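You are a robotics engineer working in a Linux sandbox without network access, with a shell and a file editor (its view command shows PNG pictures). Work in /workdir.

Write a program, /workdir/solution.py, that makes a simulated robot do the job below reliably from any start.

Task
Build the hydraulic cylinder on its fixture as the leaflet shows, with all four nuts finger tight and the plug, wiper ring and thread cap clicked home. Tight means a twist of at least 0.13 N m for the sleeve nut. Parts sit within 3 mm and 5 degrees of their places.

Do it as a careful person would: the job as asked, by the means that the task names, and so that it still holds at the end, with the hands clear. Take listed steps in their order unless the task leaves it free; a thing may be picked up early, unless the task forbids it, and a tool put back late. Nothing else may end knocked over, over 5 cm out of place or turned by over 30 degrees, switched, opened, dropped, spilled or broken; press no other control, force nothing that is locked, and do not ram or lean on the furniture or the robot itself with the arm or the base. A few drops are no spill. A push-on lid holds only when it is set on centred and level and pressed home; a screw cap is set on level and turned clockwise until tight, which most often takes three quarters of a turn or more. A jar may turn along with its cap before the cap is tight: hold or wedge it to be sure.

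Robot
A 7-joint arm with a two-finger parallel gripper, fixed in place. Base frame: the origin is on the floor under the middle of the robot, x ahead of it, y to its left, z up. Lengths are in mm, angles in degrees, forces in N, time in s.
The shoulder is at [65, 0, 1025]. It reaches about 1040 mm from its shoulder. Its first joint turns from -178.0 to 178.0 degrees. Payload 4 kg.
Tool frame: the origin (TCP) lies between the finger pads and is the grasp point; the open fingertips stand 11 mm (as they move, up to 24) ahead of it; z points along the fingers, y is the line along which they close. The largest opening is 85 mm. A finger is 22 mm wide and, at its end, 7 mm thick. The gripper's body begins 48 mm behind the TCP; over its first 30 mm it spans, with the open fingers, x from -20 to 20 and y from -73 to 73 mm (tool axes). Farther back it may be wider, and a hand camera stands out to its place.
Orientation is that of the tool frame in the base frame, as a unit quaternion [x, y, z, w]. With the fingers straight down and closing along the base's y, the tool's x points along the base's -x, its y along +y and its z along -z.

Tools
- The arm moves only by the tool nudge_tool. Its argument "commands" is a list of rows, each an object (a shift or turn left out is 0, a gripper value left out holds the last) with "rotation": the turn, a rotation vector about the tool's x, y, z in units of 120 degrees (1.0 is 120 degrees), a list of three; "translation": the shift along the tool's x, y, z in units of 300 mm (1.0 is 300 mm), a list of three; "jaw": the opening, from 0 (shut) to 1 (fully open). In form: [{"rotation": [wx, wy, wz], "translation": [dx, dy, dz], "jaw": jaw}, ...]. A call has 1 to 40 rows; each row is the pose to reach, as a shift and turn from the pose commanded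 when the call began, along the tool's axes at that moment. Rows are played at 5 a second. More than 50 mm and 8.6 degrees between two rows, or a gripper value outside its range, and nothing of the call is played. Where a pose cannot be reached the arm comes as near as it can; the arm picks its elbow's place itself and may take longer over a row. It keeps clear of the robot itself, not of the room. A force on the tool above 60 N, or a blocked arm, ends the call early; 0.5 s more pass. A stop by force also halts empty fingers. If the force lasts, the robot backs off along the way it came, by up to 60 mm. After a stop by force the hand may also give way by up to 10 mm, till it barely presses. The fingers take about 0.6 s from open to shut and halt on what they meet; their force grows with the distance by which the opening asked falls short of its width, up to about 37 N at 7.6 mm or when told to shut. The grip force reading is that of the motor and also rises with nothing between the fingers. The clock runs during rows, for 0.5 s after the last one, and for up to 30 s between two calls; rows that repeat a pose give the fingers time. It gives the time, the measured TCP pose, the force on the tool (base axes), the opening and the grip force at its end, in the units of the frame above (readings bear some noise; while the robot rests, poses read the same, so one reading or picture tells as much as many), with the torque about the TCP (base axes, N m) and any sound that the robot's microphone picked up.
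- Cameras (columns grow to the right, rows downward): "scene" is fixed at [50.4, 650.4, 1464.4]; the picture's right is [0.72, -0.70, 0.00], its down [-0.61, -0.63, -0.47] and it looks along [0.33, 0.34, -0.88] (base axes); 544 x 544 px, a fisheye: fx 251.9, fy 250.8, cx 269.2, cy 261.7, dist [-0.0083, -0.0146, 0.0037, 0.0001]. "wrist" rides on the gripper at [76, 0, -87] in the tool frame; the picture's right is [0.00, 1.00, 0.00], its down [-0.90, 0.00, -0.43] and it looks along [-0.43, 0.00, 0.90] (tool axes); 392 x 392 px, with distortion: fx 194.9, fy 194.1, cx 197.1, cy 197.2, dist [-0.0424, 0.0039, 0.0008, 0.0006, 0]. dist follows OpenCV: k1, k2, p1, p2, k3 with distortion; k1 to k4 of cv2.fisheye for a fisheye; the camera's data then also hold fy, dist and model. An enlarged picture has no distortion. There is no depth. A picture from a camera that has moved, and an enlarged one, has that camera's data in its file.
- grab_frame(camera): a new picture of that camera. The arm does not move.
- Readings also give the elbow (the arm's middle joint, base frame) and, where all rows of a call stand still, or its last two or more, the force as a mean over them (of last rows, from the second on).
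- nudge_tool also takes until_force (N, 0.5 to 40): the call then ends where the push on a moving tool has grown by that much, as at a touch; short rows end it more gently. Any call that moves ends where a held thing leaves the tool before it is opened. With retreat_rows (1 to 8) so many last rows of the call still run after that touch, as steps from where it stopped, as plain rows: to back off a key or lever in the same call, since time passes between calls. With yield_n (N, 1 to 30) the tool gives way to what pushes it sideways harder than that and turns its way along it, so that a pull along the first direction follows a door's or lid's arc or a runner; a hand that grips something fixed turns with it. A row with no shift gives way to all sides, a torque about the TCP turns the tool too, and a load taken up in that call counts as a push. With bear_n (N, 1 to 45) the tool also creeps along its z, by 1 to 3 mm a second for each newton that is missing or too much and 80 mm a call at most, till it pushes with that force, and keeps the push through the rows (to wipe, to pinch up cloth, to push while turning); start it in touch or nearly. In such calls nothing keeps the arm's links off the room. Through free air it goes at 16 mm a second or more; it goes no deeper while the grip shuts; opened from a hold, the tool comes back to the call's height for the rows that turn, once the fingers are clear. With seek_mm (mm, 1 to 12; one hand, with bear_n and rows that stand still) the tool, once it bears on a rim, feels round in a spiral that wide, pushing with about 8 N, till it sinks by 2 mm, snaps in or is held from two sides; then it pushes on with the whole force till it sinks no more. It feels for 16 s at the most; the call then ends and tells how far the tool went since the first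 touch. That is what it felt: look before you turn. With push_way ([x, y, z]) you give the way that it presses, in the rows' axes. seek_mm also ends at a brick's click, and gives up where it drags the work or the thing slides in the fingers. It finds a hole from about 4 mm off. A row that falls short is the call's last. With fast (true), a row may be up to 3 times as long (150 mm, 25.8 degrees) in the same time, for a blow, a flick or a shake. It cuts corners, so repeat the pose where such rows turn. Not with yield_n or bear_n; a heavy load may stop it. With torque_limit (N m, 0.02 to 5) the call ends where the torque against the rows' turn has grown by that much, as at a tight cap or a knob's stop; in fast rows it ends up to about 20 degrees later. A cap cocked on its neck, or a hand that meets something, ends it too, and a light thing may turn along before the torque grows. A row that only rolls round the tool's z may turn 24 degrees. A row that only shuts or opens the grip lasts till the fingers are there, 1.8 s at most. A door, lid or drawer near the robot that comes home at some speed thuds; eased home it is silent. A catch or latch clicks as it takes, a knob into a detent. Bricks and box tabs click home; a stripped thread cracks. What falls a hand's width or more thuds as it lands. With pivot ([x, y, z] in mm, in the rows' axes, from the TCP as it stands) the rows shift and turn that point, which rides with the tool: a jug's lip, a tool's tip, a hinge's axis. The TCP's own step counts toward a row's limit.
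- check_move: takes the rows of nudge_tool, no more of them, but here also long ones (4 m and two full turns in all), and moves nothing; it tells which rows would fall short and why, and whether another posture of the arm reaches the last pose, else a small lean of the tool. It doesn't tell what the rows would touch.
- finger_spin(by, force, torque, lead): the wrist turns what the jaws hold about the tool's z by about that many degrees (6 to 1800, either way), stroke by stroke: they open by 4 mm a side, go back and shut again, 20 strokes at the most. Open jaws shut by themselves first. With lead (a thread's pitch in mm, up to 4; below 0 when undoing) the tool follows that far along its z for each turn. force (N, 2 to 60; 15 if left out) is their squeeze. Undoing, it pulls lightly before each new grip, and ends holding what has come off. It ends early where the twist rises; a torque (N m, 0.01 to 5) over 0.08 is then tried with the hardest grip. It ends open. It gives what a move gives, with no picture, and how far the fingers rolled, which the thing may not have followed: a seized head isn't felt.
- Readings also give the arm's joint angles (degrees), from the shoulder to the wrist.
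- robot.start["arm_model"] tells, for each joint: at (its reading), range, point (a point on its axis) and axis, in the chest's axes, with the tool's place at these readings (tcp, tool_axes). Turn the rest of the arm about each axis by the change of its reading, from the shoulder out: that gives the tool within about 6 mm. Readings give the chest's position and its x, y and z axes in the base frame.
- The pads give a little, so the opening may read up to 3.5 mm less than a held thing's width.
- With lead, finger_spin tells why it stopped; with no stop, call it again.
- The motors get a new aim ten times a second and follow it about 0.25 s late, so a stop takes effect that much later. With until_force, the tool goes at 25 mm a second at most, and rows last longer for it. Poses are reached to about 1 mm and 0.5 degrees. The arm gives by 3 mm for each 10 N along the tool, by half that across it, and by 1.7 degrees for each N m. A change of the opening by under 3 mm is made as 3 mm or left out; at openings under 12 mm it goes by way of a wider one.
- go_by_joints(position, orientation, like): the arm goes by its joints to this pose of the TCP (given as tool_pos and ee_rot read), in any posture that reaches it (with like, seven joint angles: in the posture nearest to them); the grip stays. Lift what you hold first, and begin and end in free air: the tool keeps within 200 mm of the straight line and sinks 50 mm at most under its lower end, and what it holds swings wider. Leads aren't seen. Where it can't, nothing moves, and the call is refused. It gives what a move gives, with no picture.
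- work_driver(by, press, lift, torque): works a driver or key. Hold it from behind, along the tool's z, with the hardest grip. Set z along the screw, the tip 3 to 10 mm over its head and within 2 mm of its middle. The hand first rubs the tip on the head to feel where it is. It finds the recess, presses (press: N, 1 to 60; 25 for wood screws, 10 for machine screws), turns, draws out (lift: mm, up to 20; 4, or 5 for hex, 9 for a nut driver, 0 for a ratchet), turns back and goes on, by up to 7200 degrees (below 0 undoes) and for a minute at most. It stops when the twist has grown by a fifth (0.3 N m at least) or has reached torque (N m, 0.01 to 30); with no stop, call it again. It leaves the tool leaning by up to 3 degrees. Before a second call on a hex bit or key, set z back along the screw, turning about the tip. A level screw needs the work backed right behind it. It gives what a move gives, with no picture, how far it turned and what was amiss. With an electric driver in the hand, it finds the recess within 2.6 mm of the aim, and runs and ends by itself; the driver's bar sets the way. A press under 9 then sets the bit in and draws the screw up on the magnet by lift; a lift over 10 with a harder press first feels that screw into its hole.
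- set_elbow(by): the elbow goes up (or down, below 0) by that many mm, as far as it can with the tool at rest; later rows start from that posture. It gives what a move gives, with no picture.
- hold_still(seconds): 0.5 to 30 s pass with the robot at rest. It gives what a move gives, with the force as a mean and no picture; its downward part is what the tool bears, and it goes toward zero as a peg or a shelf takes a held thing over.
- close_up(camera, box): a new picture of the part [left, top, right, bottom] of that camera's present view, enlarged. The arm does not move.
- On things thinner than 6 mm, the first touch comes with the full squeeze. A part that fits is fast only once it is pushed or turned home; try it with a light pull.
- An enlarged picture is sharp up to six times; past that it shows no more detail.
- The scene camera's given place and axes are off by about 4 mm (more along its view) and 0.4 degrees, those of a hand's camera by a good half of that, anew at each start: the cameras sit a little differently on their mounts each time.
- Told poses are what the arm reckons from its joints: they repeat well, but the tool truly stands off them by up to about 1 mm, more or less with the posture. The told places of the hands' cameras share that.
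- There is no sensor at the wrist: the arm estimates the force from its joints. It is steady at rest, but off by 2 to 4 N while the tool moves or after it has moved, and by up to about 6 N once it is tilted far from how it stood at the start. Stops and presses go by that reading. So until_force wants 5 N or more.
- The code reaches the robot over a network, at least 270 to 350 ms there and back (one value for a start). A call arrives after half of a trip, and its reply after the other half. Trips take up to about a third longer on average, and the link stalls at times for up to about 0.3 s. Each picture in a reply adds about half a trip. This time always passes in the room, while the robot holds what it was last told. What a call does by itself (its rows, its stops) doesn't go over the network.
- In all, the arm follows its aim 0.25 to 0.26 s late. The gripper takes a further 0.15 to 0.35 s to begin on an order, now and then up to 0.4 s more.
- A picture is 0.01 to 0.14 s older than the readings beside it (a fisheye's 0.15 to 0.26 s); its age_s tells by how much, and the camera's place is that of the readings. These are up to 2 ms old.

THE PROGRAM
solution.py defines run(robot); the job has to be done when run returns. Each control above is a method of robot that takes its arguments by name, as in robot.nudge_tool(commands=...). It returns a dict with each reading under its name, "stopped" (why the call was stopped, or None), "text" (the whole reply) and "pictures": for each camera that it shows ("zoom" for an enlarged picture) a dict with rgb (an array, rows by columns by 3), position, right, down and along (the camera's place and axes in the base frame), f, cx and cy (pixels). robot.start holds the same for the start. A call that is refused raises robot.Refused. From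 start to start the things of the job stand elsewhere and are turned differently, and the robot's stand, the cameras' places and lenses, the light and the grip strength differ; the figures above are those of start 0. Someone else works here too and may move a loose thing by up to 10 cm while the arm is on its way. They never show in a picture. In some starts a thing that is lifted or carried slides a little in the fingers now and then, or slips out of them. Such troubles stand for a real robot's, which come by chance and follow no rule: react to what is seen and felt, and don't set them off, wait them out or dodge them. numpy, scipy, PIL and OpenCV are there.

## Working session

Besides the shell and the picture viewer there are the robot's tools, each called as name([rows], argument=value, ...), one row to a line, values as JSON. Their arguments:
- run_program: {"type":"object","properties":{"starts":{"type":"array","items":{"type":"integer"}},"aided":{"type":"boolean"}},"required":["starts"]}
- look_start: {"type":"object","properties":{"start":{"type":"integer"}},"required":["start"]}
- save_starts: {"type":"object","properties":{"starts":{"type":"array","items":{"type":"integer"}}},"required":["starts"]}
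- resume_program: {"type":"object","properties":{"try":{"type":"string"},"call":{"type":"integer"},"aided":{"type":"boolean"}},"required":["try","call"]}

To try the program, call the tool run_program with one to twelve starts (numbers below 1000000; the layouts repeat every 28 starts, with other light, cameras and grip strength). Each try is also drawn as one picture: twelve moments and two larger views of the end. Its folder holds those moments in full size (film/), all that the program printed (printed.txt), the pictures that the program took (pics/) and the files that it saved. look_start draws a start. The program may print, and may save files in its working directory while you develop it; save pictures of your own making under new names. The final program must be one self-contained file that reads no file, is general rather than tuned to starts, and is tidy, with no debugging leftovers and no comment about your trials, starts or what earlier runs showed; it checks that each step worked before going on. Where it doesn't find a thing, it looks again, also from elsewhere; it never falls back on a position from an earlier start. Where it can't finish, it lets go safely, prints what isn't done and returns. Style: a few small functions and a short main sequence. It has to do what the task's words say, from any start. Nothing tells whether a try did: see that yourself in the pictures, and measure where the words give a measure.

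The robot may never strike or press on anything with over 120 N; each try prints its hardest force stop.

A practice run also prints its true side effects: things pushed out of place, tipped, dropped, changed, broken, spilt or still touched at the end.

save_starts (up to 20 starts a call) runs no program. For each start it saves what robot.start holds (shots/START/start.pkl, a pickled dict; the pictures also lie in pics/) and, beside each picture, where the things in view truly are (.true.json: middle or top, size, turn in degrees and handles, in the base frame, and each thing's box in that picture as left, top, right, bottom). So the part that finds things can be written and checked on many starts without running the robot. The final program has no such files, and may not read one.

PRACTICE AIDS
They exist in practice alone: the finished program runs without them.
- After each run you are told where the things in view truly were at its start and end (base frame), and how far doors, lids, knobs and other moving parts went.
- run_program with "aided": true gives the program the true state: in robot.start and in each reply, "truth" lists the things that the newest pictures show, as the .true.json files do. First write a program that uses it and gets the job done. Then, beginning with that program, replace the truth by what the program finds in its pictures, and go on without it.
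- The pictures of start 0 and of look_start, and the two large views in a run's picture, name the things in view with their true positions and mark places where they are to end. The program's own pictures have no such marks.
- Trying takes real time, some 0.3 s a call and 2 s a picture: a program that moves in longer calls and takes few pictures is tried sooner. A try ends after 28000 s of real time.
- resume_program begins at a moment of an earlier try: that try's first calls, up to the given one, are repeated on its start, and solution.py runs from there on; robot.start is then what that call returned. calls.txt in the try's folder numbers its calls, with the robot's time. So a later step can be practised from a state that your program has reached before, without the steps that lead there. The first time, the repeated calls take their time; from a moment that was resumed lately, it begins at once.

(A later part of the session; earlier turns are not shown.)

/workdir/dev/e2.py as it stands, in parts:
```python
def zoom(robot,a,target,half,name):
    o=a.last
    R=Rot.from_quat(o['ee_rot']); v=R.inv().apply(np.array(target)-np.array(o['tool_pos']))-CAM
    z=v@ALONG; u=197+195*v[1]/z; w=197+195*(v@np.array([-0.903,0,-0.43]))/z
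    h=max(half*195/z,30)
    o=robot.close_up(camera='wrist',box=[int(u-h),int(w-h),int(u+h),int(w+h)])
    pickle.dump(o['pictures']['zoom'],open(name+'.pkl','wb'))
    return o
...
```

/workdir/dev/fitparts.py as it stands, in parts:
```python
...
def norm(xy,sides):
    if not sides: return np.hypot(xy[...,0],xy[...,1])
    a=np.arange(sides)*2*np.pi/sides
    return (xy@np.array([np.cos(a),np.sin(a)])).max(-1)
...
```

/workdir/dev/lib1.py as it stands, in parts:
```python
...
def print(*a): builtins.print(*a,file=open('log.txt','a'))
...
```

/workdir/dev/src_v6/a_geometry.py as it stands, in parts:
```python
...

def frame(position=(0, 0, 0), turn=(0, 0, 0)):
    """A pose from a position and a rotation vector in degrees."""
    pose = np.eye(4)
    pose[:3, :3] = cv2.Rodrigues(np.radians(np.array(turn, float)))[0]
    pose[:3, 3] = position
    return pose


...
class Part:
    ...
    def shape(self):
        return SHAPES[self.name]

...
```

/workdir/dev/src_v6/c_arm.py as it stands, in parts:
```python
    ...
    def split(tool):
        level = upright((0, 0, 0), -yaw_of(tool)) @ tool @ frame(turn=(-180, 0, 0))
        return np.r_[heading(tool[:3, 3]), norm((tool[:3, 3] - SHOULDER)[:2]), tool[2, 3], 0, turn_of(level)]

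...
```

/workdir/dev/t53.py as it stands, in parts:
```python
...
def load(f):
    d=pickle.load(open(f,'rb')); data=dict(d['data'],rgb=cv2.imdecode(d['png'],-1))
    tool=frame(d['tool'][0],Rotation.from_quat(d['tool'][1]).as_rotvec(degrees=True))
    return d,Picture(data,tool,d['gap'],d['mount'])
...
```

View /workdir/dev/m076.png

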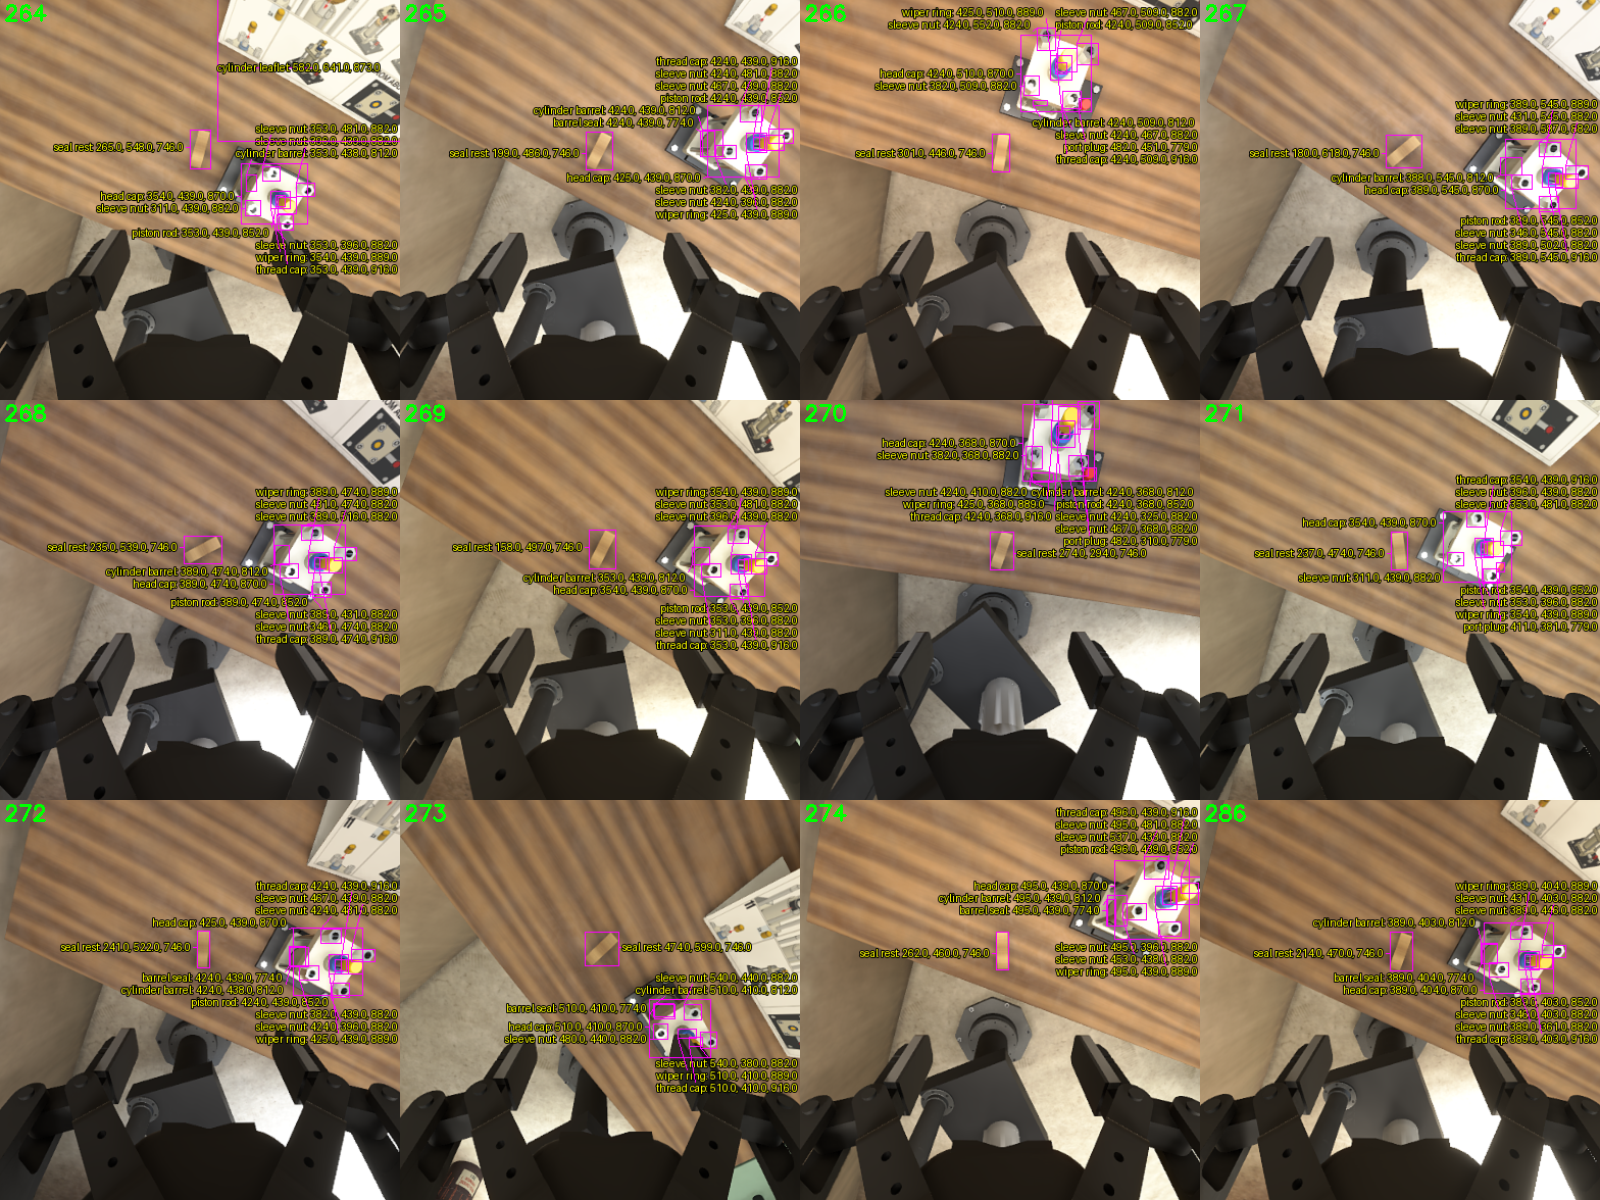

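View /workdir/dev/m076b.png

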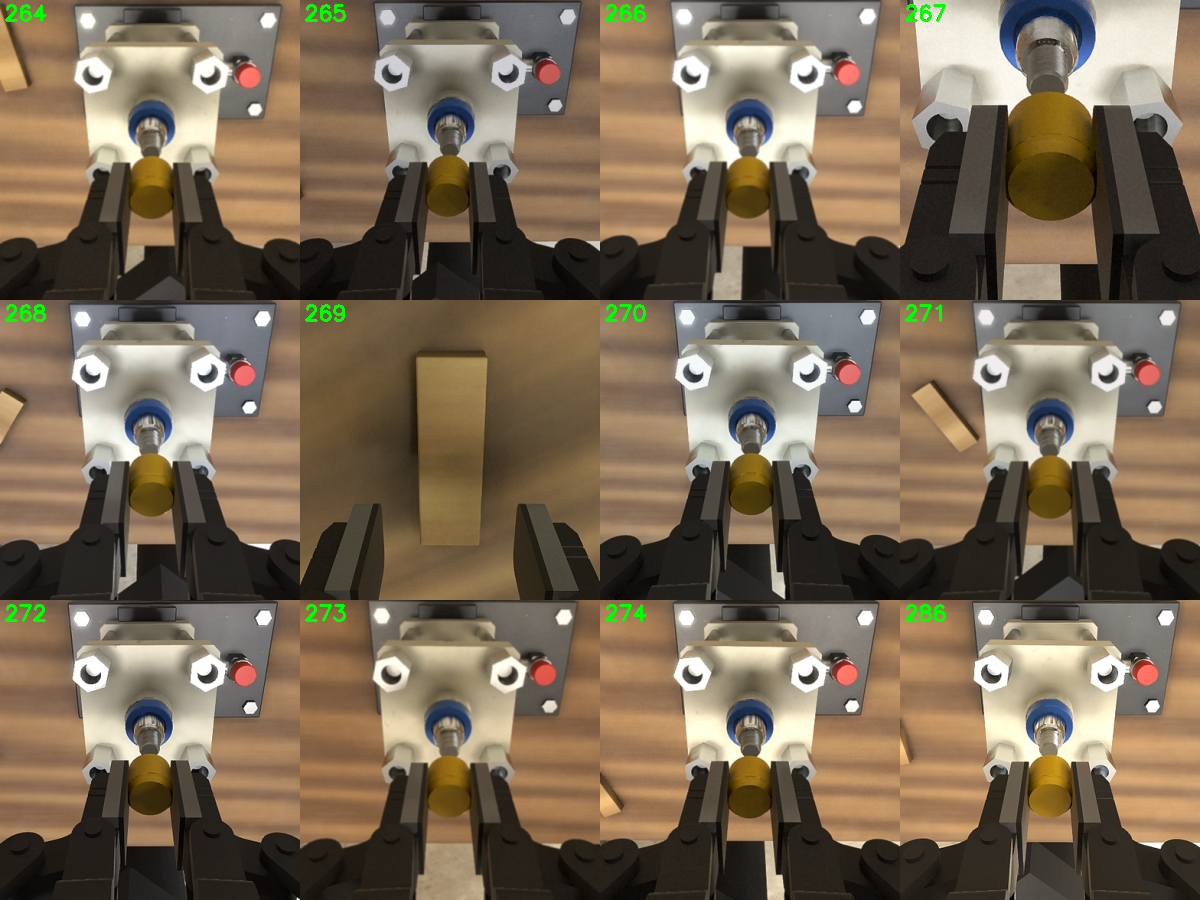

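```bash
cd /workdir && python3 - <<'EOF'
import glob,cv2,json,numpy as np
def tile(f,label,s=200):
    im=cv2.resize(cv2.imread(f),(s,s),interpolation=cv2.INTER_AREA); cv2.putText(im,label,(4,16),0,0.5,(0,255,0),2); return im
def proj(f,p):
    d=json.load(open(f[:-3]+'json')); v=np.array(p)-d['position']; z=v@d['along']
    return d['f']*(v@d['right'])/z+d['cx'], d['f']*(v@d['down'])/z+d['cy'], cv2.imread(f).shape[0]
ims=[]
for f in sorted(glob.glob('runs/076_start269/pics/*zoom.png')):
    x,y,n=proj(f,(159,496,750))
    if 0<x<n and 0<y<n:
        im=tile(f,'269:'+f.split('/')[-1][:3]); cv2.drawMarker(im,(int(x*200/n),int(y*200/n)),(255,0,255),0,10,1); ims.append(im)
print(len(ims))
ims=ims[:38]
for s,k in ((267,-4),(269,-6)):
    fs=sorted(glob.glob(f'runs/076_start{s}/pics/*zoom.png')); ims.append(tile(fs[k],str(s)))
while len(ims)%8: ims.append(ims[0]*0)
cv2.imwrite('dev/m269.png',np.vstack([np.hstack(ims[i:i+8]) for i in range(0,len(ims),8)]))
fix={264:(354,439),265:(424,439),266:(424,510),267:(389,545),268:(389,474),269:(353,439),270:(424,368),271:(353,439),272:(424,439),273:(510,410),274:(495,439),286:(389,403)}
rows=[]
for s,(fx,fy) in fix.items():
    r=[]
    for f in sorted(glob.glob(f'runs/076_start{s}/pics/*zoom.png')):
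        x,y,n=proj(f,(fx,fy,920)); d=json.load(open(f[:-3]+'json'))
        dist=np.linalg.norm(np.array((fx,fy,920))-d['position'])
        if abs(x-n/2)<n*0.08 and abs(y-n/2)<n*0.08 and 55<dist*n/2/d['f']<90: r.append(tile(f,f'{s}:'+f.split('/')[-1][:3],170))
    print(s,len(r)); r=(r+[r[0]*0]*3)[:3]; rows.append(np.hstack(r))
cv2.imwrite('dev/m076c.png',np.vstack([np.hstack(rows[i:i+3]) for i in range(0,12,3)]))
EOF
```

```text
29
264 5
265 5
266 5
267 5
268 5
269 5
270 5
271 5
272 5
273 5
274 5
286 5
```

View /workdir/dev/m269.png

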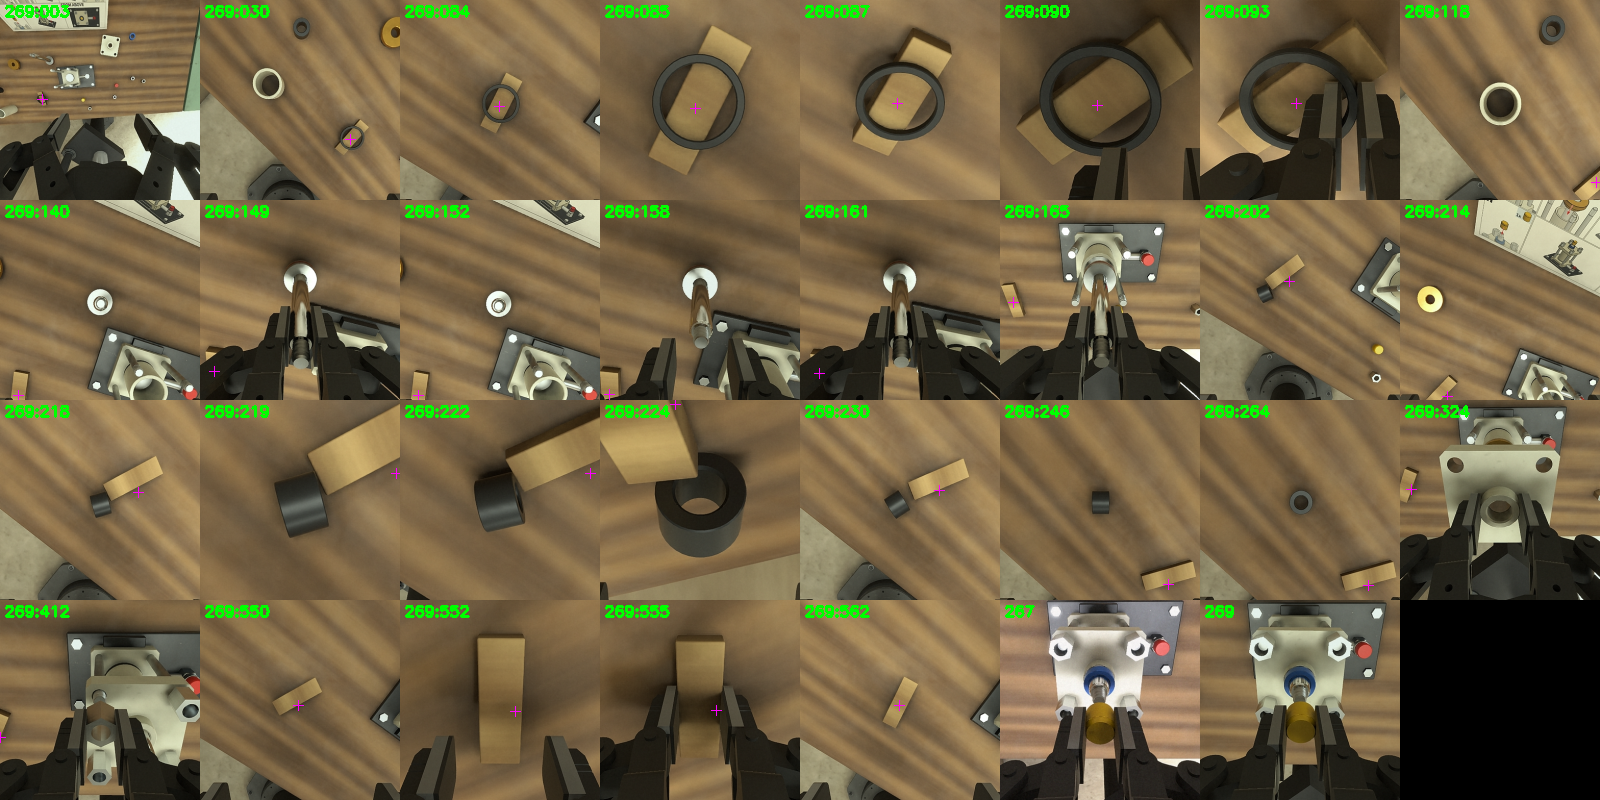

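View /workdir/dev/m076c.png

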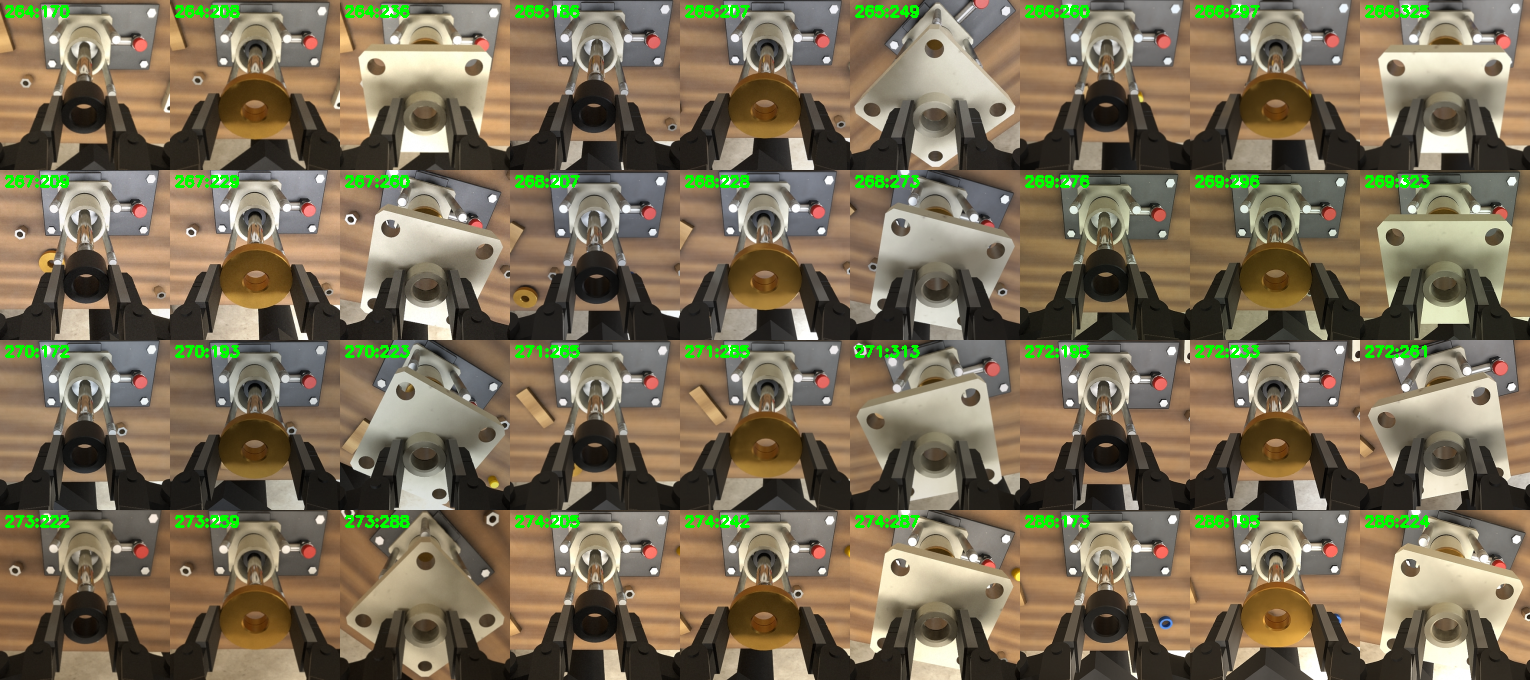

